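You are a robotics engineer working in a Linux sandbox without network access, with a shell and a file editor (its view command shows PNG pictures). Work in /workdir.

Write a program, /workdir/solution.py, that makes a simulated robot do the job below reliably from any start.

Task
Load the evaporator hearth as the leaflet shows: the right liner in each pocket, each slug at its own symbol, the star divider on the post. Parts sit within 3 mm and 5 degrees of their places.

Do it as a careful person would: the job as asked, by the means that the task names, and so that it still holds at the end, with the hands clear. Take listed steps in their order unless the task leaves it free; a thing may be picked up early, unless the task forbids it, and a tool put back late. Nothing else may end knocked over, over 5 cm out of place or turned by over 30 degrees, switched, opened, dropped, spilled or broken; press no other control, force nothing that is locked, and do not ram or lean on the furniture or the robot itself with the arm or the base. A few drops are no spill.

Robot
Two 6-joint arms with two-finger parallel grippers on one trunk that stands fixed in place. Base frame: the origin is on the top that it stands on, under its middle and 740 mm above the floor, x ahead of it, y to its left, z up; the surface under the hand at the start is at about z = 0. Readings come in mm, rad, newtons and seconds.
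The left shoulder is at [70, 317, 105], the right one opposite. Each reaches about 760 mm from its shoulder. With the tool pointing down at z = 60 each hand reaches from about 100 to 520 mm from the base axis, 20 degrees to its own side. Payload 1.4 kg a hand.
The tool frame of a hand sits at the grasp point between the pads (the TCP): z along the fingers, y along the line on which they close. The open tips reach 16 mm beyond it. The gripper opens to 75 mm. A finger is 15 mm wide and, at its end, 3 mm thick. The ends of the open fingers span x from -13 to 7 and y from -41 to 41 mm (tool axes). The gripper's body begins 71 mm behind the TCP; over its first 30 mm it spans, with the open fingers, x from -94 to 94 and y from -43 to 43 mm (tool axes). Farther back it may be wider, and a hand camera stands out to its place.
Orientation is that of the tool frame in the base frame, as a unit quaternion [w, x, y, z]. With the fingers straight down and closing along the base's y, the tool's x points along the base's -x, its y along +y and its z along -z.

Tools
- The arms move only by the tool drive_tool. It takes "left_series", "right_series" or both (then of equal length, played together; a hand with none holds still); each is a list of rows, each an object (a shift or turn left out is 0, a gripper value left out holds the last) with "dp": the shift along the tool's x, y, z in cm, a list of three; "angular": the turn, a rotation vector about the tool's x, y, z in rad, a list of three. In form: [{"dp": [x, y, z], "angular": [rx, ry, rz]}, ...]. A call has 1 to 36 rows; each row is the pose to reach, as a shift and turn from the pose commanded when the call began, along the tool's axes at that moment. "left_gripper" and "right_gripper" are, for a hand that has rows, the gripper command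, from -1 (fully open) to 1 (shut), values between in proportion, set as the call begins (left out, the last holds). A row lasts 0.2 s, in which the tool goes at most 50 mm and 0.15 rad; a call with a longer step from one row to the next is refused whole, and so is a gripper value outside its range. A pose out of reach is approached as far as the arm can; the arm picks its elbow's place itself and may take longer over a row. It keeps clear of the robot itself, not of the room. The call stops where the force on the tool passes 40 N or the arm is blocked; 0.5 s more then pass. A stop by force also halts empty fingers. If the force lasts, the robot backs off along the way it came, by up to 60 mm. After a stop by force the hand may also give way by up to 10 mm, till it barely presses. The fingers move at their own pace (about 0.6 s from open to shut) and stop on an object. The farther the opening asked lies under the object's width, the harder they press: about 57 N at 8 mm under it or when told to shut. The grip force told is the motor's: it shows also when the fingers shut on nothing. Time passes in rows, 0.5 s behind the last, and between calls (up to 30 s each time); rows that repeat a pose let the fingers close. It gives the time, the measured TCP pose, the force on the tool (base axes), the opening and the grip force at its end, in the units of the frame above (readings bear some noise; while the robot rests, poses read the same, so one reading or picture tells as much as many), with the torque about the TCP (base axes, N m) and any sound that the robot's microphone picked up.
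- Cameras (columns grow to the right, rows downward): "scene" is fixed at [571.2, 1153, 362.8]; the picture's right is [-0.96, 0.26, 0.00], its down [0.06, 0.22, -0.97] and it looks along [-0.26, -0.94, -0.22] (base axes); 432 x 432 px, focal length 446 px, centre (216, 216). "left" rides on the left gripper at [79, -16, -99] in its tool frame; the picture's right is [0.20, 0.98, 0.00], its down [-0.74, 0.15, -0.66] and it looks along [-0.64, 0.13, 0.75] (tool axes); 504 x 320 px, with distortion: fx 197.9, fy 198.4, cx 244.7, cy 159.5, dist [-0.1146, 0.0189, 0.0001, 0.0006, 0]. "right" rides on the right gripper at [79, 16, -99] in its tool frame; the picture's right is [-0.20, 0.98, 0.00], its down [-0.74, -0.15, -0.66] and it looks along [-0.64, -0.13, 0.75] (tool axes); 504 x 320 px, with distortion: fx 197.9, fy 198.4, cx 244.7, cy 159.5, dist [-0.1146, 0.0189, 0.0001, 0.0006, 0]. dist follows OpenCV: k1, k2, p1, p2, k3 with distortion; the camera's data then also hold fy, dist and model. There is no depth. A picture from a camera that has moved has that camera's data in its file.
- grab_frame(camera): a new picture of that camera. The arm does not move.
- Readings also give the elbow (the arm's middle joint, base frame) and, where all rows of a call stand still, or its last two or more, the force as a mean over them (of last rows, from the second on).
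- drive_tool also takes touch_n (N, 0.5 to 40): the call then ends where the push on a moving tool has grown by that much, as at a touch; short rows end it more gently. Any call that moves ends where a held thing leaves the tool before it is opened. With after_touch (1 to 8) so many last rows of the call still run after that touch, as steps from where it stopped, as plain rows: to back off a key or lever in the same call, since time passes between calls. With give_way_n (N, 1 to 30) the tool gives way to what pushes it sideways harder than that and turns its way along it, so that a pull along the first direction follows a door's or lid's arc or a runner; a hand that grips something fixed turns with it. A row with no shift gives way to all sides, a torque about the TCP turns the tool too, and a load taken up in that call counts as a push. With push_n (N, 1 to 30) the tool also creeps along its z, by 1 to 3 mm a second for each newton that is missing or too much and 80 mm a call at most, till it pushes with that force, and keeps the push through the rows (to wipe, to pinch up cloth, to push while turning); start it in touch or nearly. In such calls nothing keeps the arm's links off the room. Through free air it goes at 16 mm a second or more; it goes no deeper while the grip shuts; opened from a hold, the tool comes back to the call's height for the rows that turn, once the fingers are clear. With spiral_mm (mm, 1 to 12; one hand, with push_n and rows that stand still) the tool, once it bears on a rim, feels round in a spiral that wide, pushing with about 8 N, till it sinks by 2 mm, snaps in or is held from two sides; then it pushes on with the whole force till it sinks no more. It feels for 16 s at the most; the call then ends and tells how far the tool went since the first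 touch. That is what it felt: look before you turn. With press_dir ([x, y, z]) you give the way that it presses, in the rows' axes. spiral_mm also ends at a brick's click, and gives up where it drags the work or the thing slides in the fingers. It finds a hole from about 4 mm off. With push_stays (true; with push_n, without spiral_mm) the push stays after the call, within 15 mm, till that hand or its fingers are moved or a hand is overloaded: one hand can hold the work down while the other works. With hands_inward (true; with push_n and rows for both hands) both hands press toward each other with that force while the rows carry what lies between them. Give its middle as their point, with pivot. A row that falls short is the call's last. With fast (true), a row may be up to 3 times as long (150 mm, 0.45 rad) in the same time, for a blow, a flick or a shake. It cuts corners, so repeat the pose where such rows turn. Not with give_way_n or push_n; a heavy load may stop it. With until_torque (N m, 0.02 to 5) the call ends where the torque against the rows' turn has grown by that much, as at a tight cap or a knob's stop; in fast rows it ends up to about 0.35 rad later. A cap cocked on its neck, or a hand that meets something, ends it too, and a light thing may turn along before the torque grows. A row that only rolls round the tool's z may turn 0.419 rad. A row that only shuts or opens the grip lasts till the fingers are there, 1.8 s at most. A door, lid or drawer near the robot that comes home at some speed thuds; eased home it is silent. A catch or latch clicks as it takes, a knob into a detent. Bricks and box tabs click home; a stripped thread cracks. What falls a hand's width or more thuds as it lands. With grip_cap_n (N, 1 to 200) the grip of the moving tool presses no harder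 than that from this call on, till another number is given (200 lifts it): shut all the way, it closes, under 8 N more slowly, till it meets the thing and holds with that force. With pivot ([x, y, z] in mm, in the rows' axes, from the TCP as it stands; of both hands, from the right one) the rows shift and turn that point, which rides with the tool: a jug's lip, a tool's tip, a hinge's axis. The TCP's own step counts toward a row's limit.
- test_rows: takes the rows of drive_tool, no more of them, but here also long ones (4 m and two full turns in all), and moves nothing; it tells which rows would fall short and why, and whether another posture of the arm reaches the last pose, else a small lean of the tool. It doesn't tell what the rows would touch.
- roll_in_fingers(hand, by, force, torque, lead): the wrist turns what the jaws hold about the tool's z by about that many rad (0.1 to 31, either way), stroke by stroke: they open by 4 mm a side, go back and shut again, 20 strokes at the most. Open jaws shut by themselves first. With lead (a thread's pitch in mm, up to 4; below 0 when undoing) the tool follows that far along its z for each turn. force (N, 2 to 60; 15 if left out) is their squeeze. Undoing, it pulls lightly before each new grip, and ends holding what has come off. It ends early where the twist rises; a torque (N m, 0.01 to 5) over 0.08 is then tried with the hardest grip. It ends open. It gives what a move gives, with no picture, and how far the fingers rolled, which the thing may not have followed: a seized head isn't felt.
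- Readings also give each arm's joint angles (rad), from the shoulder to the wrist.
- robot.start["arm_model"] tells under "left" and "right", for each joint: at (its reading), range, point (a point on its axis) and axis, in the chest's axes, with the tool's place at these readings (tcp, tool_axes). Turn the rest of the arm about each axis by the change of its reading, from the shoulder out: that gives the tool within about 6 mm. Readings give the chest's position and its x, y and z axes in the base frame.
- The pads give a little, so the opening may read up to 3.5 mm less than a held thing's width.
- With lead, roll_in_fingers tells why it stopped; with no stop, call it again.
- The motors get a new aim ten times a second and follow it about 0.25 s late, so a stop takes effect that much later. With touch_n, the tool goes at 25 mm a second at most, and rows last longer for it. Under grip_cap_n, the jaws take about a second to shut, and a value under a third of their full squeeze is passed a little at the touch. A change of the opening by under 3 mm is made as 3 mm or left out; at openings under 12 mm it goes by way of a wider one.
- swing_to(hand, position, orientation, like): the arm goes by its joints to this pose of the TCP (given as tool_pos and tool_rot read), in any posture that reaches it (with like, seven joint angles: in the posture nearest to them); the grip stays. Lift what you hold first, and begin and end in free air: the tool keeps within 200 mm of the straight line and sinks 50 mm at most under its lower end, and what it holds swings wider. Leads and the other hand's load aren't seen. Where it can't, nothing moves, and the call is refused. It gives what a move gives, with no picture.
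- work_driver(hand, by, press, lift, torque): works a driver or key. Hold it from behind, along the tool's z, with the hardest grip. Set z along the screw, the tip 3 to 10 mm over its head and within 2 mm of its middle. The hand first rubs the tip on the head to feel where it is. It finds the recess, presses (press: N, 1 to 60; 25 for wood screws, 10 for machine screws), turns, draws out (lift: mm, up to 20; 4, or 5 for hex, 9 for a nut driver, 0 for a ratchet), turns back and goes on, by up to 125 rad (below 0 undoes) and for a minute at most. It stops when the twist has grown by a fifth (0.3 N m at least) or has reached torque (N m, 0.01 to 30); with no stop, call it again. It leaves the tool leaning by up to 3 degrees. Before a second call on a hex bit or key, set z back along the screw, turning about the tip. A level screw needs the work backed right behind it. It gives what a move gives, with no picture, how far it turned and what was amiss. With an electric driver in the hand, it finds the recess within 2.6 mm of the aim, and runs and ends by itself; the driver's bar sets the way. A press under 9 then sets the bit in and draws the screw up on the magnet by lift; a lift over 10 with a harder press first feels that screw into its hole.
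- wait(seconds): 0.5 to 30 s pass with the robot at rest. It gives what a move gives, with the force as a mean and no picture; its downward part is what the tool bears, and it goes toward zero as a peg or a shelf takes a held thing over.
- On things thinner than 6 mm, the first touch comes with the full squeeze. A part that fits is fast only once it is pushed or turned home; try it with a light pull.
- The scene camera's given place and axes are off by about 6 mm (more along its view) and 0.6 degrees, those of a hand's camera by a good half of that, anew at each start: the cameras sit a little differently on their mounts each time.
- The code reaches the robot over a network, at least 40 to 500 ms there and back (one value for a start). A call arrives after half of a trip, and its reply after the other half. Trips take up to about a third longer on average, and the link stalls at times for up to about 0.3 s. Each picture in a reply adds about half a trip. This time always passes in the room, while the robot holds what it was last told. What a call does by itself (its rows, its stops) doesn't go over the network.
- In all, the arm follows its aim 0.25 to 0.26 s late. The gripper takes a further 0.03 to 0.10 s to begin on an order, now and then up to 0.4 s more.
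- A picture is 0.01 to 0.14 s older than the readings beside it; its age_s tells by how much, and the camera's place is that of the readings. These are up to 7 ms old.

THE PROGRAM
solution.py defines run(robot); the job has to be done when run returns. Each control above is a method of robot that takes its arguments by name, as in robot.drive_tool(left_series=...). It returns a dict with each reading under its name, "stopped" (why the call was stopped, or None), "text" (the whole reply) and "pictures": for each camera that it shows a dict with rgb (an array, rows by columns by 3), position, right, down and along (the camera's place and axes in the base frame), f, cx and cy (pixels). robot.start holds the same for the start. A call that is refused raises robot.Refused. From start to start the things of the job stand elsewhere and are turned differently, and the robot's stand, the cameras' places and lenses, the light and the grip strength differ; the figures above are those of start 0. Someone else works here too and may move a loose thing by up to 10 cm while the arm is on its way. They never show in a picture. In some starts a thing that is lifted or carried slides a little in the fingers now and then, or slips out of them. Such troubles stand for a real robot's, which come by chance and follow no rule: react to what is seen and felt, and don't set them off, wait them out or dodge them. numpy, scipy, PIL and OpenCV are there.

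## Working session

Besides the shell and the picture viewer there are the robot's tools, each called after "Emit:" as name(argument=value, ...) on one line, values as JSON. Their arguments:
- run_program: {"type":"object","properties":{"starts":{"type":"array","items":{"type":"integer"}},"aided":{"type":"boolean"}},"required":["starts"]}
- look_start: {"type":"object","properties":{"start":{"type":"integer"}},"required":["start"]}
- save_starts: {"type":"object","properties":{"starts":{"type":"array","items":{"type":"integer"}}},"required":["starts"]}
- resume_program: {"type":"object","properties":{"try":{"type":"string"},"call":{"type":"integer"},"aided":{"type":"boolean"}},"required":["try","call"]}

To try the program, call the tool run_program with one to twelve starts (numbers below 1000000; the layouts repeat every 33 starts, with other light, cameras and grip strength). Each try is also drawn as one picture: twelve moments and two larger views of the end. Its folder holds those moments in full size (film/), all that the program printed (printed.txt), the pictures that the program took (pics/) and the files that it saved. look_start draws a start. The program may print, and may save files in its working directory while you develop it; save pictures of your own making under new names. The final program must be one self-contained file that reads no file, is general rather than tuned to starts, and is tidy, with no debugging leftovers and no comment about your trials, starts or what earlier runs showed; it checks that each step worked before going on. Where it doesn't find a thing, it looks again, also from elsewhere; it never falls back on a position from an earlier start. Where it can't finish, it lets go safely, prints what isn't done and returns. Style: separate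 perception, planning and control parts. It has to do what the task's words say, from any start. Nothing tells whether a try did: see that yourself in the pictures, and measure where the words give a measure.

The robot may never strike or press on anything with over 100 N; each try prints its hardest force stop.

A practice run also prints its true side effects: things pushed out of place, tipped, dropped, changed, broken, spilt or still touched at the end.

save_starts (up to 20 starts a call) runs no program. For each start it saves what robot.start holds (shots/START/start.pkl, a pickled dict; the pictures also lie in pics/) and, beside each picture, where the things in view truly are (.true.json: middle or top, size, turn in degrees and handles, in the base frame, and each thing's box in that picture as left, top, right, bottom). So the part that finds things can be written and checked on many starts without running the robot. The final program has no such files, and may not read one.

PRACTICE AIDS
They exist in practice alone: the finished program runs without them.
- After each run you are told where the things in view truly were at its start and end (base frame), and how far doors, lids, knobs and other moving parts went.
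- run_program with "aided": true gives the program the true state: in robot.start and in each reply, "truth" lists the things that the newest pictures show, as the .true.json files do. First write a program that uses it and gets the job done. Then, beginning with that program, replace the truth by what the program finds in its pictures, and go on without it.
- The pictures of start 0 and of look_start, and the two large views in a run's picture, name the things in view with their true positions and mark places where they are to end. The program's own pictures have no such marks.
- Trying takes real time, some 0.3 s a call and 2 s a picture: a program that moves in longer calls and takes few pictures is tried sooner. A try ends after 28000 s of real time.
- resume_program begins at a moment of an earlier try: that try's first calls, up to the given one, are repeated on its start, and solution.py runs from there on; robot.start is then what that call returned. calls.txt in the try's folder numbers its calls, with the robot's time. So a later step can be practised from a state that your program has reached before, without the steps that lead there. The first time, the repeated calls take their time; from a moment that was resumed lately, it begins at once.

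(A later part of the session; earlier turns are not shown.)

View /workdir/view/a.png

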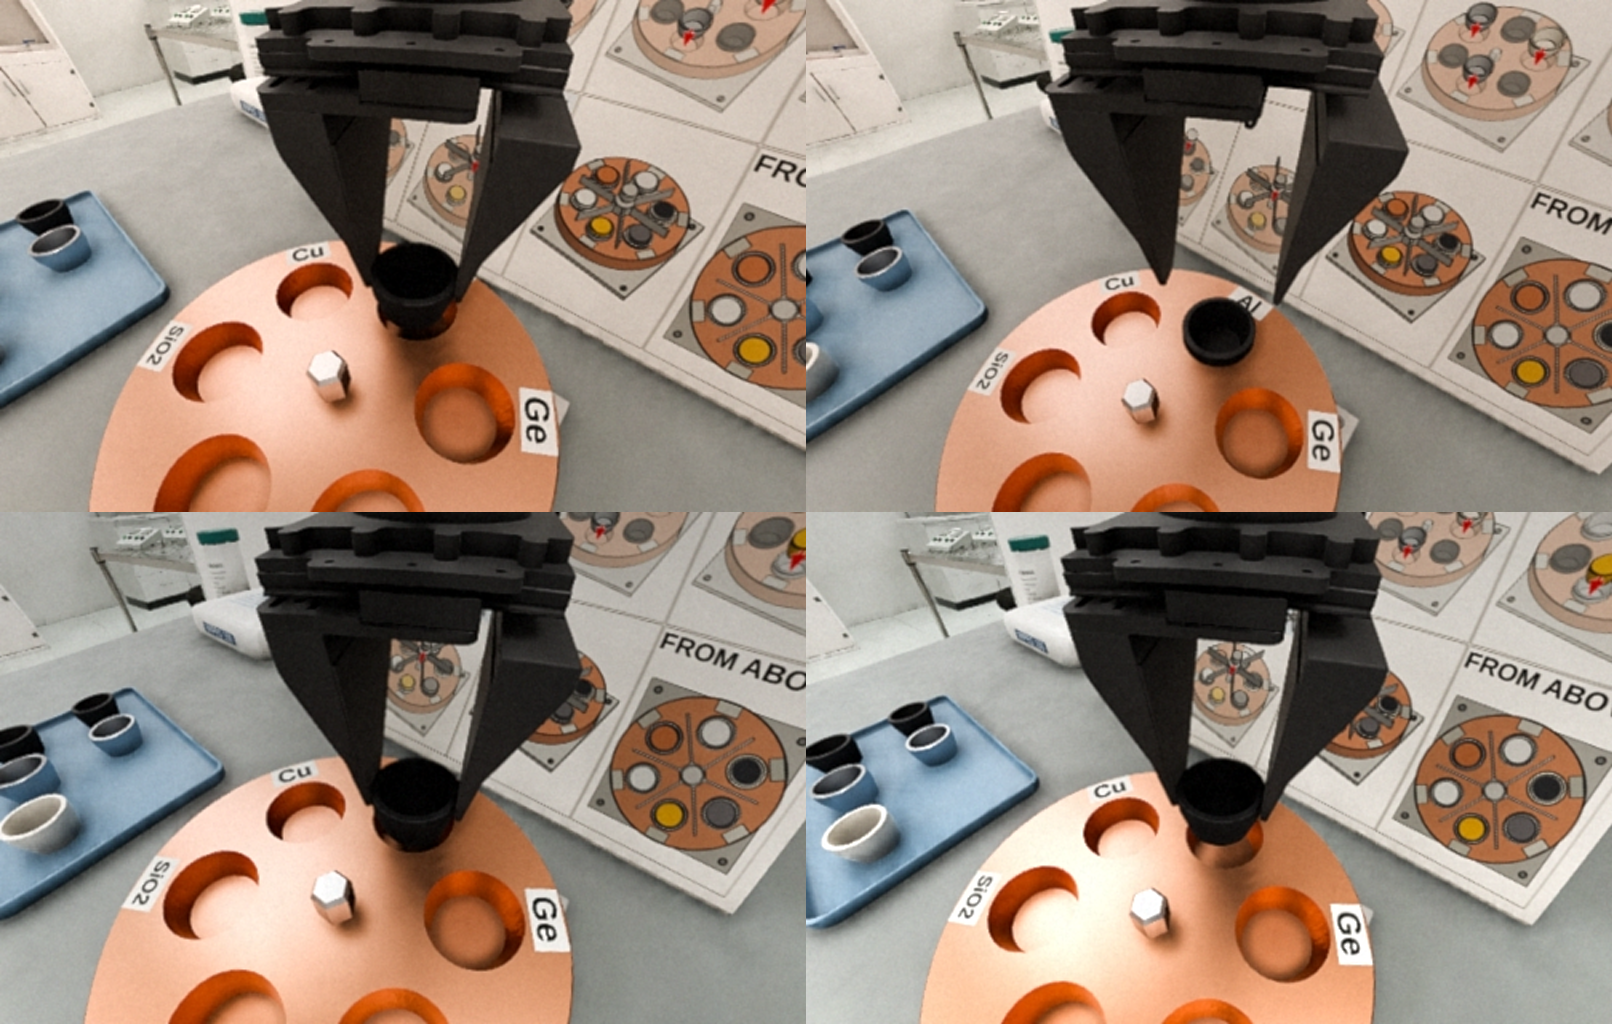

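Emit:
run_program(starts=[342,343,344,345,346,347,348,349,350,351,352])

```text
start 342: the program ran to its end; ended at 664 s after 396 calls; force stops 0; side effects: none; picture: runs/032_start342/film.png
truly, at the start (base frame, mm): molybdenum liner middle [523.0, 326.0, 16.0], turned -136.0 degrees; gold slug middle [188.0, -39.0, 16.0], turned -101.0 degrees; titanium slug middle [173.0, 47.0, 16.0], turned -137.0 degrees; alumina liner middle [424.0, 328.0, 16.0], turned -136.0 degrees; germanium slug middle [260.0, 62.0, 16.0], turned -119.0 degrees; graphite liner middle [473.0, 278.0, 16.0], turned -136.0 degrees; aluminium slug middle [137.0, -3.0, 16.0], turned -128.0 degrees; molybdenum liner middle [474.0, 377.0, 16.0], turned -136.0 degrees; copper slug middle [209.0, 98.0, 16.0], turned -146.0 degrees; graphite liner middle [573.0, 375.0, 16.0], turned -136.0 degrees; silica slug middle [224.0, 11.0, 16.0], turned -110.0 degrees; star divider middle [374.0, -223.0, 23.0], turned 18.0 degrees; liner tray middle [499.0, 352.0, 6.0], turned -136.0 degrees; leaflet middle [557.0, 58.0, 133.0], turned -128.0 degrees; slug tray middle [199.0, 29.0, 6.0], turned -126.0 degrees
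truly, at the end (base frame, mm): molybdenum liner middle [331.0, 234.0, 53.0], turned -165.0 degrees; gold slug middle [331.0, 234.0, 57.0], turned -39.0 degrees; graphite liner middle [317.0, 185.0, 53.0], turned 179.0 degrees; titanium slug middle [317.0, 185.0, 57.0], turned -92.0 degrees; alumina liner middle [354.0, 147.0, 53.0], turned -165.0 degrees; germanium slug middle [354.0, 147.0, 57.0], turned -87.0 degrees; graphite liner middle [404.0, 161.0, 53.0], turned -146.0 degrees; aluminium slug middle [404.0, 162.0, 57.0], turned -62.0 degrees; molybdenum liner middle [418.0, 211.0, 53.0], turned -166.0 degrees; copper slug middle [418.0, 212.0, 57.0], turned -98.0 degrees; graphite liner middle [381.0, 248.0, 53.0], turned -148.0 degrees; silica slug middle [381.0, 249.0, 57.0], turned -62.0 degrees; star divider middle [368.0, 198.0, 79.0], turned 105.0 degrees; glove box middle [-60.0, -647.0, 35.0], turned -131.0 degrees
The hearth is loaded.

start 343: the program ran to its end; ended at 550 s after 337 calls; force stops 0; side effects: none; picture: runs/032_start343/film.png
truly, at the start (base frame, mm): molybdenum liner middle [559.0, 405.0, 16.0], turned -125.0 degrees; gold slug middle [163.0, 23.0, 16.0], turned -120.0 degrees; graphite liner middle [542.0, 502.0, 16.0], turned -125.0 degrees; titanium slug middle [178.0, 110.0, 16.0], turned -156.0 degrees; alumina liner middle [462.0, 387.0, 16.0], turned -125.0 degrees; germanium slug middle [264.0, 95.0, 16.0], turned -138.0 degrees; graphite liner middle [519.0, 347.0, 16.0], turned -125.0 degrees; aluminium slug middle [127.0, 74.0, 16.0], turned -147.0 degrees; molybdenum liner middle [502.0, 445.0, 16.0], turned -125.0 degrees; copper slug middle [228.0, 146.0, 16.0], turned -165.0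 degrees; graphite liner middle [599.0, 462.0, 16.0], turned -125.0 degrees; silica slug middle [213.0, 59.0, 16.0], turned -129.0 degrees; star divider middle [313.0, -112.0, 23.0], turned -64.0 degrees; leaflet middle [625.0, 26.0, 133.0], turned -135.0 degrees; slug tray middle [196.0, 84.0, 6.0], turned -145.0 degrees; liner tray middle [530.0, 425.0, 6.0], turned -125.0 degrees
truly, at the end (base frame, mm): molybdenum liner middle [331.0, 235.0, 53.0], turned -154.0 degrees; gold slug middle [331.0, 234.0, 57.0], turned -57.0 degrees; graphite liner middle [318.0, 184.0, 53.0], turned -165.0 degrees; titanium slug middle [318.0, 184.0, 57.0], turned -123.0 degrees; alumina liner middle [354.0, 147.0, 53.0], turned -165.0 degrees; germanium slug middle [354.0, 147.0, 57.0], turned -101.0 degrees; graphite liner middle [405.0, 161.0, 53.0], turned -156.0 degrees; aluminium slug middle [405.0, 162.0, 57.0], turned -99.0 degrees; molybdenum liner middle [418.0, 212.0, 53.0], turned -153.0 degrees; copper slug middle [417.0, 212.0, 57.0], turned -135.0 degrees; graphite liner middle [381.0, 248.0, 53.0], turned -148.0 degrees; silica slug middle [382.0, 248.0, 57.0], turned -81.0 degrees; star divider middle [368.0, 198.0, 79.0], turned -15.0 degrees; glove box middle [-60.0, -647.0, 35.0], turned -131.0 degrees
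The hearth is loaded.

start 344: the program ran to its end; ended at 782 s after 417 calls; force stops 0; side effects: none; picture: runs/032_start344/film.png
truly, at the start (base frame, mm): molybdenum liner middle [539.0, 379.0, 16.0], turned -161.0 degrees; gold slug middle [123.0, 36.0, 16.0], turned -119.0 degrees; graphite liner middle [581.0, 468.0, 16.0], turned -161.0 degrees; titanium slug middle [136.0, 123.0, 16.0], turned -155.0 degrees; alumina liner middle [449.0, 422.0, 16.0], turned -161.0 degrees; germanium slug middle [223.0, 110.0, 16.0], turned -137.0 degrees; graphite liner middle [472.0, 356.0, 16.0], turned -161.0 degrees; aluminium slug middle [86.0, 86.0, 16.0], turned -146.0 degrees; molybdenum liner middle [515.0, 445.0, 16.0], turned -161.0 degrees; copper slug middle [186.0, 160.0, 16.0], turned -164.0 degrees; graphite liner middle [605.0, 402.0, 16.0], turned -161.0 degrees; silica slug middle [173.0, 73.0, 16.0], turned -128.0 degrees; star divider middle [271.0, -196.0, 23.0], turned -11.0 degrees; liner tray middle [527.0, 412.0, 6.0], turned -161.0 degrees; leaflet middle [583.0, 49.0, 133.0], turned -135.0 degrees; slug tray middle [155.0, 98.0, 6.0], turned -144.0 degrees
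truly, at the end (base frame, mm): molybdenum liner middle [331.0, 235.0, 53.0], turned -173.0 degrees; gold slug middle [331.0, 235.0, 57.0], turned -44.0 degrees; graphite liner middle [318.0, 184.0, 53.0], turned 159.0 degrees; titanium slug middle [318.0, 185.0, 57.0], turned -108.0 degrees; alumina liner middle [354.0, 148.0, 53.0], turned 157.0 degrees; germanium slug middle [354.0, 148.0, 57.0], turned -123.0 degrees; graphite liner middle [405.0, 161.0, 53.0], turned 168.0 degrees; aluminium slug middle [405.0, 161.0, 57.0], turned -87.0 degrees; molybdenum liner middle [418.0, 212.0, 53.0], turned 169.0 degrees; copper slug middle [418.0, 212.0, 57.0], turned -134.0 degrees; graphite liner middle [381.0, 248.0, 53.0], turned -175.0 degrees; silica slug middle [381.0, 248.0, 57.0], turned -86.0 degrees; star divider middle [368.0, 198.0, 79.0], turned 105.0 degrees; glove box middle [-60.0, -647.0, 35.0], turned -131.0 degrees
Trouble: the left arm was stopped: stopped in row 7 (left hand): the held thing left the tool; the commanded pose is now the measured one
Trouble: the Au stands otherwise than thought
The hearth is loaded.

start 345: the program ran to its end; ended at 539 s after 326 calls; force stops 0; side effects: none; picture: runs/032_start345/film.png
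truly, at the start (base frame, mm): molybdenum liner middle [435.0, 406.0, 16.0], turned -169.0 degrees; gold slug middle [144.0, 36.0, 16.0], turned -92.0 degrees; graphite liner middle [491.0, 488.0, 16.0], turned -169.0 degrees; titanium slug middle [117.0, 119.0, 16.0], turned -128.0 degrees; alumina liner middle [353.0, 462.0, 16.0], turned -169.0 degrees; germanium slug middle [200.0, 147.0, 16.0], turned -110.0 degrees; graphite liner middle [367.0, 393.0, 16.0], turned -169.0 degrees; aluminium slug middle [89.0, 64.0, 16.0], turned -119.0 degrees; molybdenum liner middle [422.0, 475.0, 16.0], turned -169.0 degrees; copper slug middle [145.0, 175.0, 16.0], turned -137.0 degrees; graphite liner middle [504.0, 419.0, 16.0], turned -169.0 degrees; silica slug middle [172.0, 91.0, 16.0], turned -101.0 degrees; star divider middle [282.0, -97.0, 23.0], turned 85.0 degrees; liner tray middle [429.0, 441.0, 6.0], turned -169.0 degrees; leaflet middle [580.0, 62.0, 133.0], turned -137.0 degrees; slug tray middle [144.0, 105.0, 6.0], turned -117.0 degrees
truly, at the end (base frame, mm): molybdenum liner middle [418.0, 212.0, 53.0], turned 159.0 degrees; gold slug middle [330.0, 235.0, 57.0], turned -30.0 degrees; graphite liner middle [381.0, 249.0, 53.0], turned 162.0 degrees; titanium slug middle [317.0, 185.0, 57.0], turned -82.0 degrees; alumina liner middle [354.0, 148.0, 53.0], turned 134.0 degrees; germanium slug middle [354.0, 148.0, 57.0], turned -97.0 degrees; graphite liner middle [404.0, 161.0, 53.0], turned 141.0 degrees; aluminium slug middle [404.0, 161.0, 57.0], turned -1.0 degrees; molybdenum liner middle [331.0, 235.0, 53.0], turned 143.0 degrees; copper slug middle [418.0, 212.0, 57.0], turned -152.0 degrees; graphite liner middle [317.0, 185.0, 53.0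], turned 145.0 degrees; silica slug middle [381.0, 248.0, 57.0], turned -43.0 degrees; star divider middle [368.0, 198.0, 79.0], turned 105.0 degrees; glove box middle [-60.0, -647.0, 35.0], turned -131.0 degrees; liner tray middle [429.0, 440.0, 6.0], turned -169.0 degrees
The hearth is loaded.

start 346: the program ran to its end; ended at 621 s after 346 calls; force stops 0; side effects: none; picture: runs/032_start346/film.png
truly, at the start (base frame, mm): molybdenum liner middle [517.0, 357.0, 16.0], turned -133.0 degrees; gold slug middle [148.0, 46.0, 16.0], turned -95.0 degrees; graphite liner middle [514.0, 456.0, 16.0], turned -133.0 degrees; titanium slug middle [126.0, 131.0, 16.0], turned -131.0 degrees; alumina liner middle [418.0, 353.0, 16.0], turned -133.0 degrees; germanium slug middle [211.0, 153.0, 16.0], turned -113.0 degrees; graphite liner middle [469.0, 306.0, 16.0], turned -133.0 degrees; aluminium slug middle [95.0, 78.0, 16.0], turned -122.0 degrees; molybdenum liner middle [466.0, 404.0, 16.0], turned -133.0 degrees; copper slug middle [158.0, 185.0, 16.0], turned -140.0 degrees; graphite liner middle [565.0, 408.0, 16.0], turned -133.0 degrees; silica slug middle [180.0, 100.0, 16.0], turned -104.0 degrees; star divider middle [262.0, -165.0, 23.0], turned 20.0 degrees; liner tray middle [492.0, 381.0, 6.0], turned -133.0 degrees; slug tray middle [153.0, 115.0, 6.0], turned -120.0 degrees; leaflet middle [654.0, 20.0, 133.0], turned -132.0 degrees
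truly, at the end (base frame, mm): molybdenum liner middle [331.0, 235.0, 53.0], turned -148.0 degrees; gold slug middle [330.0, 235.0, 57.0], turned -35.0 degrees; graphite liner middle [318.0, 185.0, 53.0], turned 180.0 degrees; titanium slug middle [318.0, 185.0, 57.0], turned -57.0 degrees; alumina liner middle [354.0, 148.0, 53.0], turned -165.0 degrees; germanium slug middle [355.0, 147.0, 57.0], turned -99.0 degrees; graphite liner middle [404.0, 161.0, 53.0], turned -149.0 degrees; aluminium slug middle [404.0, 161.0, 57.0], turned -125.0 degrees; molybdenum liner middle [418.0, 212.0, 53.0], turned -165.0 degrees; copper slug middle [418.0, 211.0, 57.0], turned -53.0 degrees; graphite liner middle [381.0, 248.0, 53.0], turned -148.0 degrees; silica slug middle [381.0, 248.0, 57.0], turned -48.0 degrees; star divider middle [368.0, 198.0, 79.0], turned 45.0 degrees; glove box middle [-60.0, -647.0, 35.0], turned -131.0 degrees
The hearth is loaded.

start 347: the program ran to its end; ended at 868 s after 430 calls; force stops 0; side effects: none; picture: runs/032_start347/film.png
truly, at the start (base frame, mm): molybdenum liner middle [527.0, 288.0, 16.0], turned -135.0 degrees; gold slug middle [149.0, -140.0, 16.0], turned -121.0 degrees; graphite liner middle [527.0, 387.0, 16.0], turned -135.0 degrees; titanium slug middle [166.0, -54.0, 16.0], turned -157.0 degrees; alumina liner middle [428.0, 289.0, 16.0], turned -135.0 degrees; germanium slug middle [252.0, -72.0, 16.0], turned -139.0 degrees; graphite liner middle [477.0, 239.0, 16.0], turned -135.0 degrees; aluminium slug middle [114.0, -88.0, 16.0], turned -148.0 degrees; molybdenum liner middle [477.0, 338.0, 16.0], turned -135.0 degrees; copper slug middle [218.0, -20.0, 16.0], turned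 -166.0 degrees; graphite liner middle [576.0, 338.0, 16.0], turned -135.0 degrees; silica slug middle [200.0, -106.0, 16.0], turned -130.0 degrees; star divider middle [276.0, -254.0, 23.0], turned -132.0 degrees; liner tray middle [502.0, 313.0, 6.0], turned -135.0 degrees; slug tray middle [183.0, -80.0, 6.0], turned -146.0 degrees; leaflet middle [556.0, -51.0, 133.0], turned -133.0 degrees
truly, at the end (base frame, mm): molybdenum liner middle [260.0, 165.0, 53.0], turned -167.0 degrees; gold slug middle [261.0, 164.0, 57.0], turned -77.0 degrees; graphite liner middle [247.0, 114.0, 53.0], turned 161.0 degrees; titanium slug middle [247.0, 114.0, 57.0], turned -132.0 degrees; alumina liner middle [284.0, 77.0, 53.0], turned 178.0 degrees; germanium slug middle [284.0, 77.0, 57.0], turned -129.0 degrees; graphite liner middle [333.0, 91.0, 53.0], turned -163.0 degrees; aluminium slug middle [334.0, 91.0, 57.0], turned -103.0 degrees; molybdenum liner middle [348.0, 141.0, 53.0], turned -165.0 degrees; copper slug middle [348.0, 141.0, 57.0], turned -138.0 degrees; graphite liner middle [310.0, 177.0, 53.0], turned -165.0 degrees; silica slug middle [310.0, 178.0, 57.0], turned -88.0 degrees; star divider middle [297.0, 128.0, 79.0], turned -15.0 degrees; glove box middle [-131.0, -718.0, 35.0], turned -131.0 degrees
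Trouble: the left arm was stopped: stopped in row 5 (left hand): the held thing left the tool; the commanded pose is now the measured one
Trouble: the right arm was stopped: stopped in row 5 (right hand): the held thing left the tool; the commanded pose is now the measured one
The hearth is loaded.

start 348: the program ran to its end; ended at 615 s after 369 calls; force stops 0; side effects: none; picture: runs/032_start348/film.png
truly, at the start (base frame, mm): molybdenum liner middle [509.0, 415.0, 16.0], turned -103.0 degrees; gold slug middle [188.0, -9.0, 16.0], turned -105.0 degrees; graphite liner middle [456.0, 499.0, 16.0], turned -103.0 degrees; titanium slug middle [180.0, 78.0, 16.0], turned -141.0 degrees; alumina liner middle [425.0, 363.0, 16.0], turned -103.0 degrees; germanium slug middle [267.0, 87.0, 16.0], turned -123.0 degrees; graphite liner middle [493.0, 347.0, 16.0], turned -103.0 degrees; aluminium slug middle [140.0, 30.0, 16.0], turned -132.0 degrees; molybdenum liner middle [441.0, 431.0, 16.0], turned -103.0 degrees; copper slug middle [219.0, 126.0, 16.0], turned -150.0 degrees; graphite liner middle [524.0, 484.0, 16.0], turned -103.0 degrees; silica slug middle [228.0, 39.0, 16.0], turned -114.0 degrees; star divider middle [277.0, -236.0, 23.0], turned -44.0 degrees; liner tray middle [475.0, 423.0, 6.0], turned -103.0 degrees; slug tray middle [204.0, 58.0, 6.0], turned -130.0 degrees; leaflet middle [546.0, -17.0, 133.0], turned -132.0 degrees
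truly, at the end (base frame, mm): molybdenum liner middle [331.0, 235.0, 53.0], turned -132.0 degrees; gold slug middle [331.0, 235.0, 57.0], turned -44.0 degrees; graphite liner middle [317.0, 185.0, 53.0], turned -148.0 degrees; titanium slug middle [318.0, 185.0, 57.0], turned -106.0 degrees; alumina liner middle [355.0, 148.0, 53.0], turned -133.0 degrees; germanium slug middle [355.0, 147.0, 57.0], turned -106.0 degrees; graphite liner middle [404.0, 161.0, 53.0], turned -136.0 degrees; aluminium slug middle [404.0, 160.0, 57.0], turned -86.0 degrees; molybdenum liner middle [418.0, 211.0, 53.0], turned -134.0 degrees; copper slug middle [418.0, 211.0, 57.0], turned -118.0 degrees; graphite liner middle [381.0, 248.0, 53.0], turned -133.0 degrees; silica slug middle [381.0, 248.0, 57.0], turned -69.0 degrees; star divider middle [368.0, 198.0, 79.0], turned 45.0 degrees; glove box middle [-60.0, -647.0, 35.0], turned -131.0 degrees
The hearth is loaded.

start 349: the simulator could not run this start; take another

start 350: the program ran to its end; ended at 563 s after 333 calls; force stops 0; side effects: none; picture: runs/032_start350/film.png
truly, at the start (base frame, mm): molybdenum liner middle [457.0, 420.0, 16.0], turned -151.0 degrees; gold slug middle [119.0, 31.0, 16.0], turned -109.0 degrees; graphite liner middle [484.0, 515.0, 16.0], turned -151.0 degrees; titanium slug middle [117.0, 119.0, 16.0], turned -145.0 degrees; alumina liner middle [362.0, 447.0, 16.0], turned -151.0 degrees; germanium slug middle [204.0, 121.0, 16.0], turned -127.0 degrees; graphite liner middle [396.0, 386.0, 16.0], turned -151.0 degrees; aluminium slug middle [74.0, 74.0, 16.0], turned -136.0 degrees; molybdenum liner middle [423.0, 481.0, 16.0], turned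 -151.0 degrees; copper slug middle [160.0, 164.0, 16.0], turned -154.0 degrees; graphite liner middle [518.0, 454.0, 16.0], turned -151.0 degrees; silica slug middle [162.0, 76.0, 16.0], turned -118.0 degrees; star divider middle [186.0, -135.0, 23.0], turned 3.0 degrees; liner tray middle [440.0, 451.0, 6.0], turned -151.0 degrees; slug tray middle [139.0, 98.0, 6.0], turned -134.0 degrees; leaflet middle [631.0, 21.0, 133.0], turned -137.0 degrees
truly, at the end (base frame, mm): molybdenum liner middle [331.0, 235.0, 53.0], turned -177.0 degrees; gold slug middle [331.0, 235.0, 57.0], turned -48.0 degrees; graphite liner middle [318.0, 184.0, 53.0], turned 165.0 degrees; titanium slug middle [318.0, 183.0, 57.0], turned -99.0 degrees; alumina liner middle [354.0, 148.0, 53.0], turned 152.0 degrees; germanium slug middle [354.0, 148.0, 57.0], turned -111.0 degrees; graphite liner middle [405.0, 161.0, 53.0], turned -178.0 degrees; aluminium slug middle [405.0, 161.0, 57.0], turned -9.0 degrees; molybdenum liner middle [418.0, 211.0, 53.0], turned 165.0 degrees; copper slug middle [418.0, 211.0, 57.0], turned -62.0 degrees; graphite liner middle [381.0, 248.0, 53.0], turned -178.0 degrees; silica slug middle [381.0, 248.0, 57.0], turned -58.0 degrees; star divider middle [368.0, 198.0, 79.0], turned 45.0 degrees; glove box middle [-60.0, -647.0, 35.0], turned -131.0 degrees; liner tray middle [440.0, 451.0, 6.0], turned -151.0 degrees
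The hearth is loaded.

start 351: the program ran to its end; ended at 693 s after 382 calls; force stops 0; side effects: none; picture: runs/032_start351/film.png
truly, at the start (base frame, mm): molybdenum liner middle [523.0, 375.0, 16.0], turned -147.0 degrees; gold slug middle [221.0, -46.0, 16.0], turned -94.0 degrees; graphite liner middle [544.0, 472.0, 16.0], turned -147.0 degrees; titanium slug middle [196.0, 38.0, 16.0], turned -130.0 degrees; alumina liner middle [426.0, 396.0, 16.0], turned -147.0 degrees; graphite liner middle [464.0, 337.0, 16.0], turned -147.0 degrees; aluminium slug middle [166.0, -16.0, 16.0], turned -121.0 degrees; molybdenum liner middle [485.0, 434.0, 16.0], turned -147.0 degrees; copper slug middle [226.0, 92.0, 16.0], turned -139.0 degrees; graphite liner middle [582.0, 413.0, 16.0], turned -147.0 degrees; silica slug middle [250.0, 8.0, 16.0], turned -103.0 degrees; star divider middle [314.0, -219.0, 23.0], turned 125.0 degrees; liner tray middle [504.0, 404.0, 6.0], turned -147.0 degrees; leaflet middle [577.0, 32.0, 133.0], turned -139.0 degrees; slug tray middle [223.0, 23.0, 6.0], turned -119.0 degrees
truly, at the end (base frame, mm): molybdenum liner middle [331.0, 234.0, 53.0], turned -173.0 degrees; gold slug middle [331.0, 234.0, 57.0], turned -47.0 degrees; graphite liner middle [317.0, 185.0, 53.0], turned 168.0 degrees; titanium slug middle [317.0, 185.0, 57.0], turned -84.0 degrees; alumina liner middle [354.0, 148.0, 53.0], turned 165.0 degrees; germanium slug middle [354.0, 147.0, 57.0], turned -96.0 degrees; graphite liner middle [404.0, 161.0, 53.0], turned -175.0 degrees; aluminium slug middle [404.0, 161.0, 57.0], turned -74.0 degrees; molybdenum liner middle [418.0, 212.0, 53.0], turned -175.0 degrees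; copper slug middle [418.0, 211.0, 57.0], turned -105.0 degrees; graphite liner middle [381.0, 248.0, 53.0], turned -161.0 degrees; silica slug middle [381.0, 248.0, 57.0], turned -57.0 degrees; star divider middle [368.0, 198.0, 79.0], turned -135.0 degrees; glove box middle [-60.0, -647.0, 35.0], turned -131.0 degrees
Trouble: the alumina isn't where it was
The hearth is loaded.

start 352: the program ran to its end; ended at 575 s after 327 calls; force stops 0; side effects: none; picture: runs/032_start352/film.png
truly, at the start (base frame, mm): molybdenum liner middle [547.0, 401.0, 16.0], turned -127.0 degrees; gold slug middle [127.0, 35.0, 16.0], turned -121.0 degrees; graphite liner middle [534.0, 499.0, 16.0], turned -127.0 degrees; titanium slug middle [144.0, 121.0, 16.0], turned -157.0 degrees; alumina liner middle [449.0, 388.0, 16.0], turned -127.0 degrees; germanium slug middle [230.0, 105.0, 16.0], turned -139.0 degrees; graphite liner middle [505.0, 346.0, 16.0], turned -127.0 degrees; aluminium slug middle [92.0, 86.0, 16.0], turned -148.0 degrees; molybdenum liner middle [492.0, 444.0, 16.0], turned -127.0 degrees; copper slug middle [195.0, 156.0, 16.0], turned -166.0 degrees; graphite liner middle [590.0, 457.0, 16.0], turned -127.0 degrees; silica slug middle [178.0, 70.0, 16.0], turned -130.0 degrees; star divider middle [250.0, -84.0, 23.0], turned -135.0 degrees; liner tray middle [520.0, 423.0, 6.0], turned -127.0 degrees; slug tray middle [161.0, 95.0, 6.0], turned -146.0 degrees; leaflet middle [617.0, 35.0, 133.0], turned -135.0 degrees
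truly, at the end (base frame, mm): molybdenum liner middle [331.0, 235.0, 53.0], turned -155.0 degrees; gold slug middle [331.0, 234.0, 57.0], turned -73.0 degrees; graphite liner middle [317.0, 185.0, 53.0], turned -168.0 degrees; titanium slug middle [317.0, 185.0, 57.0], turned -109.0 degrees; alumina liner middle [354.0, 148.0, 53.0], turned -170.0 degrees; germanium slug middle [354.0, 149.0, 57.0], turned -124.0 degrees; graphite liner middle [405.0, 162.0, 53.0], turned -161.0 degrees; aluminium slug middle [404.0, 162.0, 57.0], turned -165.0 degrees; molybdenum liner middle [418.0, 212.0, 53.0], turned -155.0 degrees; copper slug middle [418.0, 212.0, 57.0], turned -134.0 degrees; graphite liner middle [381.0, 248.0, 53.0], turned -154.0 degrees; silica slug middle [381.0, 248.0, 57.0], turned -82.0 degrees; star divider middle [368.0, 198.0, 79.0], turned -75.0 degrees; glove box middle [-60.0, -647.0, 35.0], turned -131.0 degrees
The hearth is loaded.
```

```bash
cd /workdir && ls -d runs/032*; ls runs/032_start349 2>&1 | head
```

```text
runs/032_start342
runs/032_start343
runs/032_start344
runs/032_start345
runs/032_start346
runs/032_start347
runs/032_start348
runs/032_start350
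runs/032_start351
runs/032_start352
ls: cannot access 'runs/032_start349': No such file or directory
```

Emit:
run_program(starts=[353,354,355,356,357,358,359,360,361,362,382])

```text
start 353: the program ran to its end; ended at 742 s after 380 calls; force stops 0; side effects: none; picture: runs/033_start353/film.png
truly, at the start (base frame, mm): molybdenum liner middle [462.0, 430.0, 16.0], turned -131.0 degrees; gold slug middle [145.0, 7.0, 16.0], turned -115.0 degrees; graphite liner middle [454.0, 529.0, 16.0], turned -131.0 degrees; titanium slug middle [152.0, 95.0, 16.0], turned -151.0 degrees; alumina liner middle [363.0, 422.0, 16.0], turned -131.0 degrees; germanium slug middle [239.0, 88.0, 16.0], turned -133.0 degrees; graphite liner middle [416.0, 377.0, 16.0], turned -131.0 degrees; aluminium slug middle [104.0, 55.0, 16.0], turned -142.0 degrees; molybdenum liner middle [408.0, 476.0, 16.0], turned -131.0 degrees; copper slug middle [199.0, 135.0, 16.0], turned -160.0 degrees; graphite liner middle [507.0, 483.0, 16.0], turned -131.0 degrees; silica slug middle [192.0, 48.0, 16.0], turned -124.0 degrees; star divider middle [268.0, -196.0, 23.0], turned -137.0 degrees; liner tray middle [435.0, 453.0, 6.0], turned -131.0 degrees; leaflet middle [611.0, 43.0, 133.0], turned -117.0 degrees; slug tray middle [172.0, 71.0, 6.0], turned -140.0 degrees
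truly, at the end (base frame, mm): molybdenum liner middle [331.0, 235.0, 53.0], turned -160.0 degrees; gold slug middle [331.0, 235.0, 57.0], turned -55.0 degrees; graphite liner middle [317.0, 185.0, 53.0], turned 170.0 degrees; titanium slug middle [318.0, 184.0, 57.0], turned -106.0 degrees; alumina liner middle [354.0, 148.0, 53.0], turned -173.0 degrees; germanium slug middle [354.0, 148.0, 57.0], turned -115.0 degrees; graphite liner middle [404.0, 161.0, 53.0], turned -165.0 degrees; aluminium slug middle [404.0, 162.0, 57.0], turned -83.0 degrees; molybdenum liner middle [418.0, 211.0, 53.0], turned -174.0 degrees; copper slug middle [418.0, 211.0, 57.0], turned -129.0 degrees; graphite liner middle [381.0, 248.0, 53.0], turned -165.0 degrees; silica slug middle [381.0, 248.0, 57.0], turned -78.0 degrees; star divider middle [368.0, 198.0, 79.0], turned -15.0 degrees; glove box middle [-60.0, -647.0, 35.0], turned -131.0 degrees
The hearth is loaded.

start 354: the program ran to its end; ended at 662 s after 348 calls; force stops 0; side effects: none; picture: runs/033_start354/film.png
truly, at the start (base frame, mm): molybdenum liner middle [543.0, 368.0, 16.0], turned -150.0 degrees; graphite liner middle [569.0, 463.0, 16.0], turned -150.0 degrees; titanium slug middle [122.0, 118.0, 16.0], turned -152.0 degrees; alumina liner middle [447.0, 394.0, 16.0], turned -150.0 degrees; germanium slug middle [209.0, 109.0, 16.0], turned -134.0 degrees; graphite liner middle [482.0, 333.0, 16.0], turned -150.0 degrees; aluminium slug middle [74.0, 80.0, 16.0], turned -143.0 degrees; molybdenum liner middle [508.0, 428.0, 16.0], turned -150.0 degrees; copper slug middle [170.0, 157.0, 16.0], turned -161.0 degrees; graphite liner middle [603.0, 402.0, 16.0], turned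 -150.0 degrees; star divider middle [290.0, -98.0, 23.0], turned 42.0 degrees; liner tray middle [525.0, 398.0, 6.0], turned -150.0 degrees; leaflet middle [616.0, 39.0, 133.0], turned -135.0 degrees; slug tray middle [142.0, 94.0, 6.0], turned -141.0 degrees
truly, at the end (base frame, mm): molybdenum liner middle [331.0, 235.0, 53.0], turned -180.0 degrees; gold slug middle [330.0, 235.0, 57.0], turned -83.0 degrees; graphite liner middle [317.0, 185.0, 53.0], turned 167.0 degrees; titanium slug middle [317.0, 184.0, 57.0], turned -106.0 degrees; alumina liner middle [355.0, 147.0, 53.0], turned 165.0 degrees; germanium slug middle [354.0, 148.0, 57.0], turned -117.0 degrees; graphite liner middle [405.0, 161.0, 53.0], turned -176.0 degrees; aluminium slug middle [404.0, 161.0, 57.0], turned -36.0 degrees; molybdenum liner middle [418.0, 212.0, 53.0], turned -178.0 degrees; copper slug middle [418.0, 212.0, 57.0], turned -69.0 degrees; graphite liner middle [381.0, 248.0, 53.0], turned -177.0 degrees; silica slug middle [381.0, 249.0, 57.0], turned -63.0 degrees; star divider middle [368.0, 198.0, 79.0], turned 105.0 degrees; glove box middle [-60.0, -647.0, 35.0], turned -131.0 degrees
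Trouble: the left arm was stopped: stopped in row 5 (left hand): the held thing left the tool; the commanded pose is now the measured one
The hearth is loaded.

start 355: the program ran to its end; ended at 615 s after 340 calls; force stops 0; side effects: none; picture: runs/033_start355/film.png
truly, at the start (base frame, mm): molybdenum liner middle [511.0, 447.0, 16.0], turned -127.0 degrees; gold slug middle [173.0, 79.0, 16.0], turned -78.0 degrees; graphite liner middle [497.0, 545.0, 16.0], turned -127.0 degrees; titanium slug middle [126.0, 153.0, 16.0], turned -114.0 degrees; alumina liner middle [413.0, 433.0, 16.0], turned -127.0 degrees; germanium slug middle [200.0, 200.0, 16.0], turned -96.0 degrees; graphite liner middle [469.0, 391.0, 16.0], turned -127.0 degrees; aluminium slug middle [113.0, 93.0, 16.0], turned -105.0 degrees; molybdenum liner middle [455.0, 489.0, 16.0], turned -127.0 degrees; copper slug middle [140.0, 214.0, 16.0], turned -123.0 degrees; graphite liner middle [553.0, 503.0, 16.0], turned -127.0 degrees; silica slug middle [187.0, 139.0, 16.0], turned -87.0 degrees; star divider middle [277.0, -140.0, 23.0], turned -77.0 degrees; leaflet middle [619.0, 32.0, 133.0], turned -132.0 degrees; liner tray middle [483.0, 468.0, 6.0], turned -127.0 degrees; slug tray middle [156.0, 146.0, 6.0], turned -103.0 degrees
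truly, at the end (base frame, mm): molybdenum liner middle [331.0, 235.0, 53.0], turned -157.0 degrees; gold slug middle [331.0, 235.0, 57.0], turned -33.0 degrees; graphite liner middle [317.0, 185.0, 53.0], turned 170.0 degrees; titanium slug middle [317.0, 185.0, 57.0], turned -17.0 degrees; alumina liner middle [354.0, 148.0, 53.0], turned -165.0 degrees; germanium slug middle [354.0, 147.0, 57.0], turned -36.0 degrees; graphite liner middle [404.0, 161.0, 53.0], turned -159.0 degrees; aluminium slug middle [405.0, 161.0, 57.0], turned -46.0 degrees; molybdenum liner middle [418.0, 212.0, 53.0], turned -171.0 degrees; copper slug middle [418.0, 211.0, 57.0], turned -138.0 degrees; graphite liner middle [381.0, 248.0, 53.0], turned -162.0 degrees; silica slug middle [381.0, 248.0, 57.0], turned -43.0 degrees; star divider middle [367.0, 198.0, 79.0], turned -15.0 degrees; glove box middle [-60.0, -647.0, 35.0], turned -131.0 degrees; slug tray middle [156.0, 146.0, 6.0], turned -103.0 degrees; liner tray middle [483.0, 468.0, 6.0], turned -127.0 degrees
Trouble: the alumina isn't where it was
The hearth is loaded.

start 356: the program ran to its end; ended at 659 s after 396 calls; force stops 0; side effects: none; picture: runs/033_start356/film.png
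truly, at the start (base frame, mm): molybdenum liner middle [499.0, 301.0, 16.0], turned -133.0 degrees; gold slug middle [184.0, -114.0, 16.0], turned -108.0 degrees; graphite liner middle [495.0, 400.0, 16.0], turned -133.0 degrees; titanium slug middle [181.0, -27.0, 16.0], turned -144.0 degrees; alumina liner middle [400.0, 297.0, 16.0], turned -133.0 degrees; germanium slug middle [268.0, -24.0, 16.0], turned -126.0 degrees; graphite liner middle [451.0, 250.0, 16.0], turned -133.0 degrees; aluminium slug middle [139.0, -72.0, 16.0], turned -135.0 degrees; molybdenum liner middle [447.0, 349.0, 16.0], turned -133.0 degrees; copper slug middle [223.0, 19.0, 16.0], turned -153.0 degrees; graphite liner middle [546.0, 352.0, 16.0], turned -133.0 degrees; silica slug middle [226.0, -69.0, 16.0], turned -117.0 degrees; star divider middle [343.0, -293.0, 23.0], turned -142.0 degrees; liner tray middle [473.0, 325.0, 6.0], turned -133.0 degrees; slug tray middle [204.0, -48.0, 6.0], turned -133.0 degrees; leaflet middle [536.0, -32.0, 133.0], turned -130.0 degrees
truly, at the end (base frame, mm): molybdenum liner middle [260.0, 164.0, 53.0], turned -159.0 degrees; gold slug middle [260.0, 163.0, 57.0], turned -69.0 degrees; graphite liner middle [247.0, 113.0, 53.0], turned 170.0 degrees; titanium slug middle [246.0, 113.0, 57.0], turned -123.0 degrees; alumina liner middle [284.0, 77.0, 53.0], turned -174.0 degrees; germanium slug middle [283.0, 77.0, 57.0], turned -105.0 degrees; graphite liner middle [334.0, 90.0, 53.0], turned -161.0 degrees; aluminium slug middle [334.0, 91.0, 57.0], turned -85.0 degrees; molybdenum liner middle [347.0, 141.0, 53.0], turned -172.0 degrees; copper slug middle [348.0, 141.0, 57.0], turned -89.0 degrees; graphite liner middle [311.0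, 177.0, 53.0], turned -165.0 degrees; silica slug middle [311.0, 176.0, 57.0], turned -85.0 degrees; star divider middle [297.0, 127.0, 79.0], turned -15.0 degrees; glove box middle [-131.0, -718.0, 35.0], turned -131.0 degrees
Trouble: the left camera can't be brought over [770. 677.]
Trouble: the left camera can't be brought over [869. 414.]
The hearth is loaded.

start 357: the program ran to its end; ended at 584 s after 320 calls; force stops 0; side effects: none; picture: runs/033_start357/film.png
truly, at the start (base frame, mm): molybdenum liner middle [587.0, 343.0, 16.0], turned -162.0 degrees; gold slug middle [165.0, 51.0, 16.0], turned -110.0 degrees; graphite liner middle [631.0, 432.0, 16.0], turned -162.0 degrees; titanium slug middle [166.0, 139.0, 16.0], turned -146.0 degrees; alumina liner middle [498.0, 387.0, 16.0], turned -162.0 degrees; germanium slug middle [253.0, 139.0, 16.0], turned -128.0 degrees; graphite liner middle [520.0, 321.0, 16.0], turned -162.0 degrees; aluminium slug middle [122.0, 96.0, 16.0], turned -137.0 degrees; molybdenum liner middle [565.0, 409.0, 16.0], turned -162.0 degrees; copper slug middle [210.0, 183.0, 16.0], turned -155.0 degrees; graphite liner middle [653.0, 365.0, 16.0], turned -162.0 degrees; silica slug middle [209.0, 95.0, 16.0], turned -119.0 degrees; star divider middle [206.0, -127.0, 23.0], turned 169.0 degrees; leaflet middle [588.0, 6.0, 133.0], turned -130.0 degrees; slug tray middle [187.0, 117.0, 6.0], turned -135.0 degrees
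truly, at the end (base frame, mm): molybdenum liner middle [331.0, 235.0, 53.0], turned -179.0 degrees; gold slug middle [332.0, 235.0, 57.0], turned -54.0 degrees; graphite liner middle [318.0, 184.0, 53.0], turned 164.0 degrees; titanium slug middle [318.0, 184.0, 57.0], turned -120.0 degrees; alumina liner middle [354.0, 148.0, 53.0], turned 167.0 degrees; germanium slug middle [355.0, 148.0, 57.0], turned -50.0 degrees; graphite liner middle [405.0, 161.0, 53.0], turned 180.0 degrees; aluminium slug middle [405.0, 161.0, 57.0], turned -82.0 degrees; molybdenum liner middle [418.0, 212.0, 53.0], turned 166.0 degrees; copper slug middle [418.0, 212.0, 57.0], turned -128.0 degrees; graphite liner middle [381.0, 248.0, 53.0], turned -178.0 degrees; silica slug middle [381.0, 248.0, 57.0], turned -78.0 degrees; star divider middle [368.0, 198.0, 79.0], turned -135.0 degrees; glove box middle [-60.0, -647.0, 35.0], turned -131.0 degrees
The hearth is loaded.

start 358: the program ran to its end; ended at 565 s after 326 calls; force stops 0; side effects: none; picture: runs/033_start358/film.png
truly, at the start (base frame, mm): molybdenum liner middle [485.0, 430.0, 16.0], turned -111.0 degrees; gold slug middle [202.0, 6.0, 16.0], turned -99.0 degrees; graphite liner middle [446.0, 521.0, 16.0], turned -111.0 degrees; titanium slug middle [186.0, 93.0, 16.0], turned -135.0 degrees; alumina liner middle [394.0, 391.0, 16.0], turned -111.0 degrees; germanium slug middle [273.0, 109.0, 16.0], turned -117.0 degrees; graphite liner middle [460.0, 365.0, 16.0], turned -111.0 degrees; aluminium slug middle [151.0, 42.0, 16.0], turned -126.0 degrees; molybdenum liner middle [420.0, 456.0, 16.0], turned -111.0 degrees; copper slug middle [222.0, 144.0, 16.0], turned -144.0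 degrees; graphite liner middle [511.0, 495.0, 16.0], turned -111.0 degrees; silica slug middle [238.0, 58.0, 16.0], turned -108.0 degrees; star divider middle [279.0, -121.0, 23.0], turned 146.0 degrees; liner tray middle [453.0, 443.0, 6.0], turned -111.0 degrees; slug tray middle [212.0, 75.0, 6.0], turned -124.0 degrees; leaflet middle [576.0, 29.0, 133.0], turned -146.0 degrees
truly, at the end (base frame, mm): molybdenum liner middle [331.0, 235.0, 53.0], turned -142.0 degrees; gold slug middle [330.0, 235.0, 57.0], turned -41.0 degrees; graphite liner middle [318.0, 185.0, 53.0], turned -162.0 degrees; titanium slug middle [318.0, 185.0, 57.0], turned -110.0 degrees; alumina liner middle [354.0, 148.0, 53.0], turned -167.0 degrees; germanium slug middle [355.0, 148.0, 57.0], turned -75.0 degrees; graphite liner middle [404.0, 161.0, 53.0], turned -133.0 degrees; aluminium slug middle [405.0, 161.0, 57.0], turned -88.0 degrees; molybdenum liner middle [418.0, 211.0, 53.0], turned -142.0 degrees; copper slug middle [418.0, 211.0, 57.0], turned -114.0 degrees; graphite liner middle [381.0, 248.0, 53.0], turned -130.0 degrees; silica slug middle [382.0, 248.0, 57.0], turned -65.0 degrees; star divider middle [368.0, 198.0, 79.0], turned -135.0 degrees; glove box middle [-60.0, -647.0, 35.0], turned -131.0 degrees; liner tray middle [453.0, 443.0, 6.0], turned -111.0 degrees
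The hearth is loaded.

start 359: the program ran to its end; ended at 568 s after 341 calls; force stops 0; side effects: none; picture: runs/033_start359/film.png
truly, at the start (base frame, mm): molybdenum liner middle [516.0, 421.0, 16.0], turned -172.0 degrees; gold slug middle [159.0, 46.0, 16.0], turned -96.0 degrees; graphite liner middle [575.0, 501.0, 16.0], turned -172.0 degrees; titanium slug middle [137.0, 131.0, 16.0], turned -132.0 degrees; alumina liner middle [436.0, 480.0, 16.0], turned -172.0 degrees; germanium slug middle [222.0, 152.0, 16.0], turned -114.0 degrees; graphite liner middle [446.0, 411.0, 16.0], turned -172.0 degrees; aluminium slug middle [106.0, 77.0, 16.0], turned -123.0 degrees; molybdenum liner middle [505.0, 490.0, 16.0], turned -172.0 degrees; copper slug middle [169.0, 184.0, 16.0], turned -141.0 degrees; graphite liner middle [585.0, 431.0, 16.0], turned -172.0 degrees; silica slug middle [191.0, 99.0, 16.0], turned -105.0 degrees; star divider middle [284.0, -107.0, 23.0], turned -73.0 degrees; leaflet middle [625.0, 26.0, 133.0], turned -135.0 degrees; liner tray middle [510.0, 456.0, 6.0], turned -172.0 degrees; slug tray middle [164.0, 115.0, 6.0], turned -121.0 degrees
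truly, at the end (base frame, mm): molybdenum liner middle [418.0, 212.0, 53.0], turned 160.0 degrees; gold slug middle [331.0, 235.0, 57.0], turned -35.0 degrees; graphite liner middle [381.0, 248.0, 53.0], turned 160.0 degrees; titanium slug middle [317.0, 185.0, 57.0], turned -86.0 degrees; alumina liner middle [354.0, 148.0, 53.0], turned 131.0 degrees; germanium slug middle [354.0, 148.0, 57.0], turned -98.0 degrees; graphite liner middle [405.0, 161.0, 53.0], turned 139.0 degrees; aluminium slug middle [405.0, 161.0, 57.0], turned -13.0 degrees; molybdenum liner middle [331.0, 235.0, 53.0], turned 144.0 degrees; copper slug middle [418.0, 212.0, 57.0], turned -50.0 degrees; graphite liner middle [317.0, 185.0, 53.0], turned 144.0 degrees; silica slug middle [381.0, 248.0, 57.0], turned -59.0 degrees; star divider middle [368.0, 198.0, 79.0], turned -15.0 degrees; glove box middle [-60.0, -647.0, 35.0], turned -131.0 degrees
The hearth is loaded.

start 360: the program ran to its end; ended at 962 s after 496 calls; force stops 0; side effects: none; picture: runs/033_start360/film.png
truly, at the start (base frame, mm): molybdenum liner middle [588.0, 347.0, 16.0], turned -159.0 degrees; graphite liner middle [628.0, 437.0, 16.0], turned -159.0 degrees; titanium slug middle [221.0, 34.0, 16.0], turned -147.0 degrees; alumina liner middle [497.0, 387.0, 16.0], turned -159.0 degrees; germanium slug middle [309.0, 33.0, 16.0], turned -129.0 degrees; graphite liner middle [523.0, 321.0, 16.0], turned -159.0 degrees; aluminium slug middle [177.0, -9.0, 16.0], turned -138.0 degrees; molybdenum liner middle [563.0, 412.0, 16.0], turned -159.0 degrees; copper slug middle [266.0, 77.0, 16.0], turned -156.0 degrees; graphite liner middle [653.0, 372.0, 16.0], turned -159.0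 degrees; silica slug middle [264.0, -10.0, 16.0], turned -120.0 degrees; star divider middle [309.0, -188.0, 23.0], turned 46.0 degrees; slug tray middle [243.0, 12.0, 6.0], turned -136.0 degrees; leaflet middle [617.0, 30.0, 133.0], turned -140.0 degrees; liner tray middle [575.0, 379.0, 6.0], turned -159.0 degrees
truly, at the end (base frame, mm): molybdenum liner middle [331.0, 234.0, 53.0], turned -171.0 degrees; gold slug middle [331.0, 234.0, 57.0], turned -65.0 degrees; graphite liner middle [318.0, 184.0, 53.0], turned 164.0 degrees; titanium slug middle [318.0, 184.0, 57.0], turned -114.0 degrees; alumina liner middle [354.0, 148.0, 53.0], turned 163.0 degrees; germanium slug middle [354.0, 147.0, 57.0], turned -110.0 degrees; graphite liner middle [404.0, 162.0, 53.0], turned 167.0 degrees; aluminium slug middle [404.0, 162.0, 57.0], turned -95.0 degrees; molybdenum liner middle [418.0, 211.0, 53.0], turned 175.0 degrees; copper slug middle [418.0, 211.0, 57.0], turned -123.0 degrees; graphite liner middle [382.0, 249.0, 53.0], turned -162.0 degrees; silica slug middle [382.0, 249.0, 57.0], turned -71.0 degrees; star divider middle [368.0, 198.0, 79.0], turned 165.0 degrees; glove box middle [-60.0, -647.0, 35.0], turned -131.0 degrees
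Trouble: the left arm was stopped: stopped in row 5 (left hand): the held thing left the tool; the commanded pose is now the measured one
Trouble: the left arm was stopped: stopped in row 5 (left hand): the held thing left the tool; the commanded pose is now the measured one
Trouble: the left arm was stopped: stopped in row 8 (left hand): the held thing left the tool; the commanded pose is now the measured one
Trouble: the fingers have missed the slug
The hearth is loaded.

start 361: the program ran to its end; ended at 747 s after 380 calls; force stops 0; side effects: none; picture: runs/033_start361/film.png
truly, at the start (base frame, mm): molybdenum liner middle [520.0, 393.0, 16.0], turned -124.0 degrees; gold slug middle [175.0, 12.0, 16.0], turned -117.0 degrees; graphite liner middle [501.0, 490.0, 16.0], turned -124.0 degrees; titanium slug middle [186.0, 99.0, 16.0], turned -153.0 degrees; alumina liner middle [423.0, 373.0, 16.0], turned -124.0 degrees; graphite liner middle [481.0, 335.0, 16.0], turned -124.0 degrees; aluminium slug middle [137.0, 61.0, 16.0], turned -144.0 degrees; molybdenum liner middle [462.0, 432.0, 16.0], turned -124.0 degrees; copper slug middle [234.0, 138.0, 16.0], turned -162.0 degrees; graphite liner middle [559.0, 451.0, 16.0], turned -124.0 degrees; silica slug middle [224.0, 51.0, 16.0], turned -126.0 degrees; star divider middle [248.0, -193.0, 23.0], turned 37.0 degrees; liner tray middle [491.0, 412.0, 6.0], turned -124.0 degrees; leaflet middle [538.0, 70.0, 133.0], turned -139.0 degrees; slug tray middle [205.0, 75.0, 6.0], turned -142.0 degrees
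truly, at the end (base frame, mm): molybdenum liner middle [331.0, 235.0, 53.0], turned -155.0 degrees; gold slug middle [332.0, 235.0, 57.0], turned -58.0 degrees; graphite liner middle [317.0, 184.0, 53.0], turned -171.0 degrees; titanium slug middle [317.0, 184.0, 57.0], turned -125.0 degrees; alumina liner middle [354.0, 148.0, 53.0], turned -168.0 degrees; germanium slug middle [355.0, 147.0, 57.0], turned -120.0 degrees; graphite liner middle [404.0, 161.0, 53.0], turned -159.0 degrees; aluminium slug middle [404.0, 160.0, 57.0], turned -103.0 degrees; molybdenum liner middle [418.0, 211.0, 53.0], turned -156.0 degrees; copper slug middle [418.0, 211.0, 57.0], turned -133.0 degrees; graphite liner middle [381.0, 248.0, 53.0], turned -155.0 degrees; silica slug middle [381.0, 248.0, 57.0], turned -80.0 degrees; star divider middle [368.0, 198.0, 79.0], turned -135.0 degrees; glove box middle [-60.0, -647.0, 35.0], turned -131.0 degrees
Trouble: the divider stands otherwise than thought
The hearth is loaded.

start 362: the program ran to its end; ended at 648 s after 341 calls; force stops 0; side effects: none; picture: runs/033_start362/film.png
truly, at the start (base frame, mm): molybdenum liner middle [467.0, 412.0, 16.0], turned -170.0 degrees; gold slug middle [114.0, 52.0, 16.0], turned -144.0 degrees; graphite liner middle [524.0, 493.0, 16.0], turned -170.0 degrees; titanium slug middle [163.0, 124.0, 16.0], turned -180.0 degrees; alumina liner middle [386.0, 469.0, 16.0], turned -170.0 degrees; germanium slug middle [236.0, 76.0, 16.0], turned -162.0 degrees; graphite liner middle [398.0, 400.0, 16.0], turned -170.0 degrees; aluminium slug middle [102.0, 112.0, 16.0], turned -171.0 degrees; molybdenum liner middle [455.0, 481.0, 16.0], turned -170.0 degrees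; copper slug middle [224.0, 137.0, 16.0], turned 171.0 degrees; graphite liner middle [536.0, 424.0, 16.0], turned -170.0 degrees; silica slug middle [175.0, 64.0, 16.0], turned -153.0 degrees; star divider middle [233.0, -120.0, 23.0], turned -131.0 degrees; leaflet middle [560.0, 61.0, 133.0], turned -129.0 degrees; liner tray middle [461.0, 446.0, 6.0], turned -170.0 degrees; slug tray middle [169.0, 94.0, 6.0], turned -169.0 degrees
truly, at the end (base frame, mm): molybdenum liner middle [419.0, 211.0, 53.0], turned 163.0 degrees; gold slug middle [331.0, 234.0, 57.0], turned -96.0 degrees; graphite liner middle [381.0, 248.0, 53.0], turned 163.0 degrees; titanium slug middle [317.0, 184.0, 57.0], turned -146.0 degrees; alumina liner middle [354.0, 147.0, 53.0], turned 129.0 degrees; germanium slug middle [354.0, 147.0, 57.0], turned -144.0 degrees; graphite liner middle [405.0, 161.0, 53.0], turned 147.0 degrees; aluminium slug middle [405.0, 162.0, 57.0], turned -107.0 degrees; molybdenum liner middle [331.0, 234.0, 53.0], turned 145.0 degrees; copper slug middle [419.0, 211.0, 57.0], turned -155.0 degrees; graphite liner middle [317.0, 184.0, 53.0], turned 148.0 degrees; silica slug middle [381.0, 248.0, 57.0], turned -104.0 degrees; star divider middle [368.0, 198.0, 79.0], turned -75.0 degrees; glove box middle [-60.0, -647.0, 35.0], turned -131.0 degrees; liner tray middle [461.0, 446.0, 6.0], turned -170.0 degrees
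The hearth is loaded.

start 382: the simulator could not run this start; take another
```

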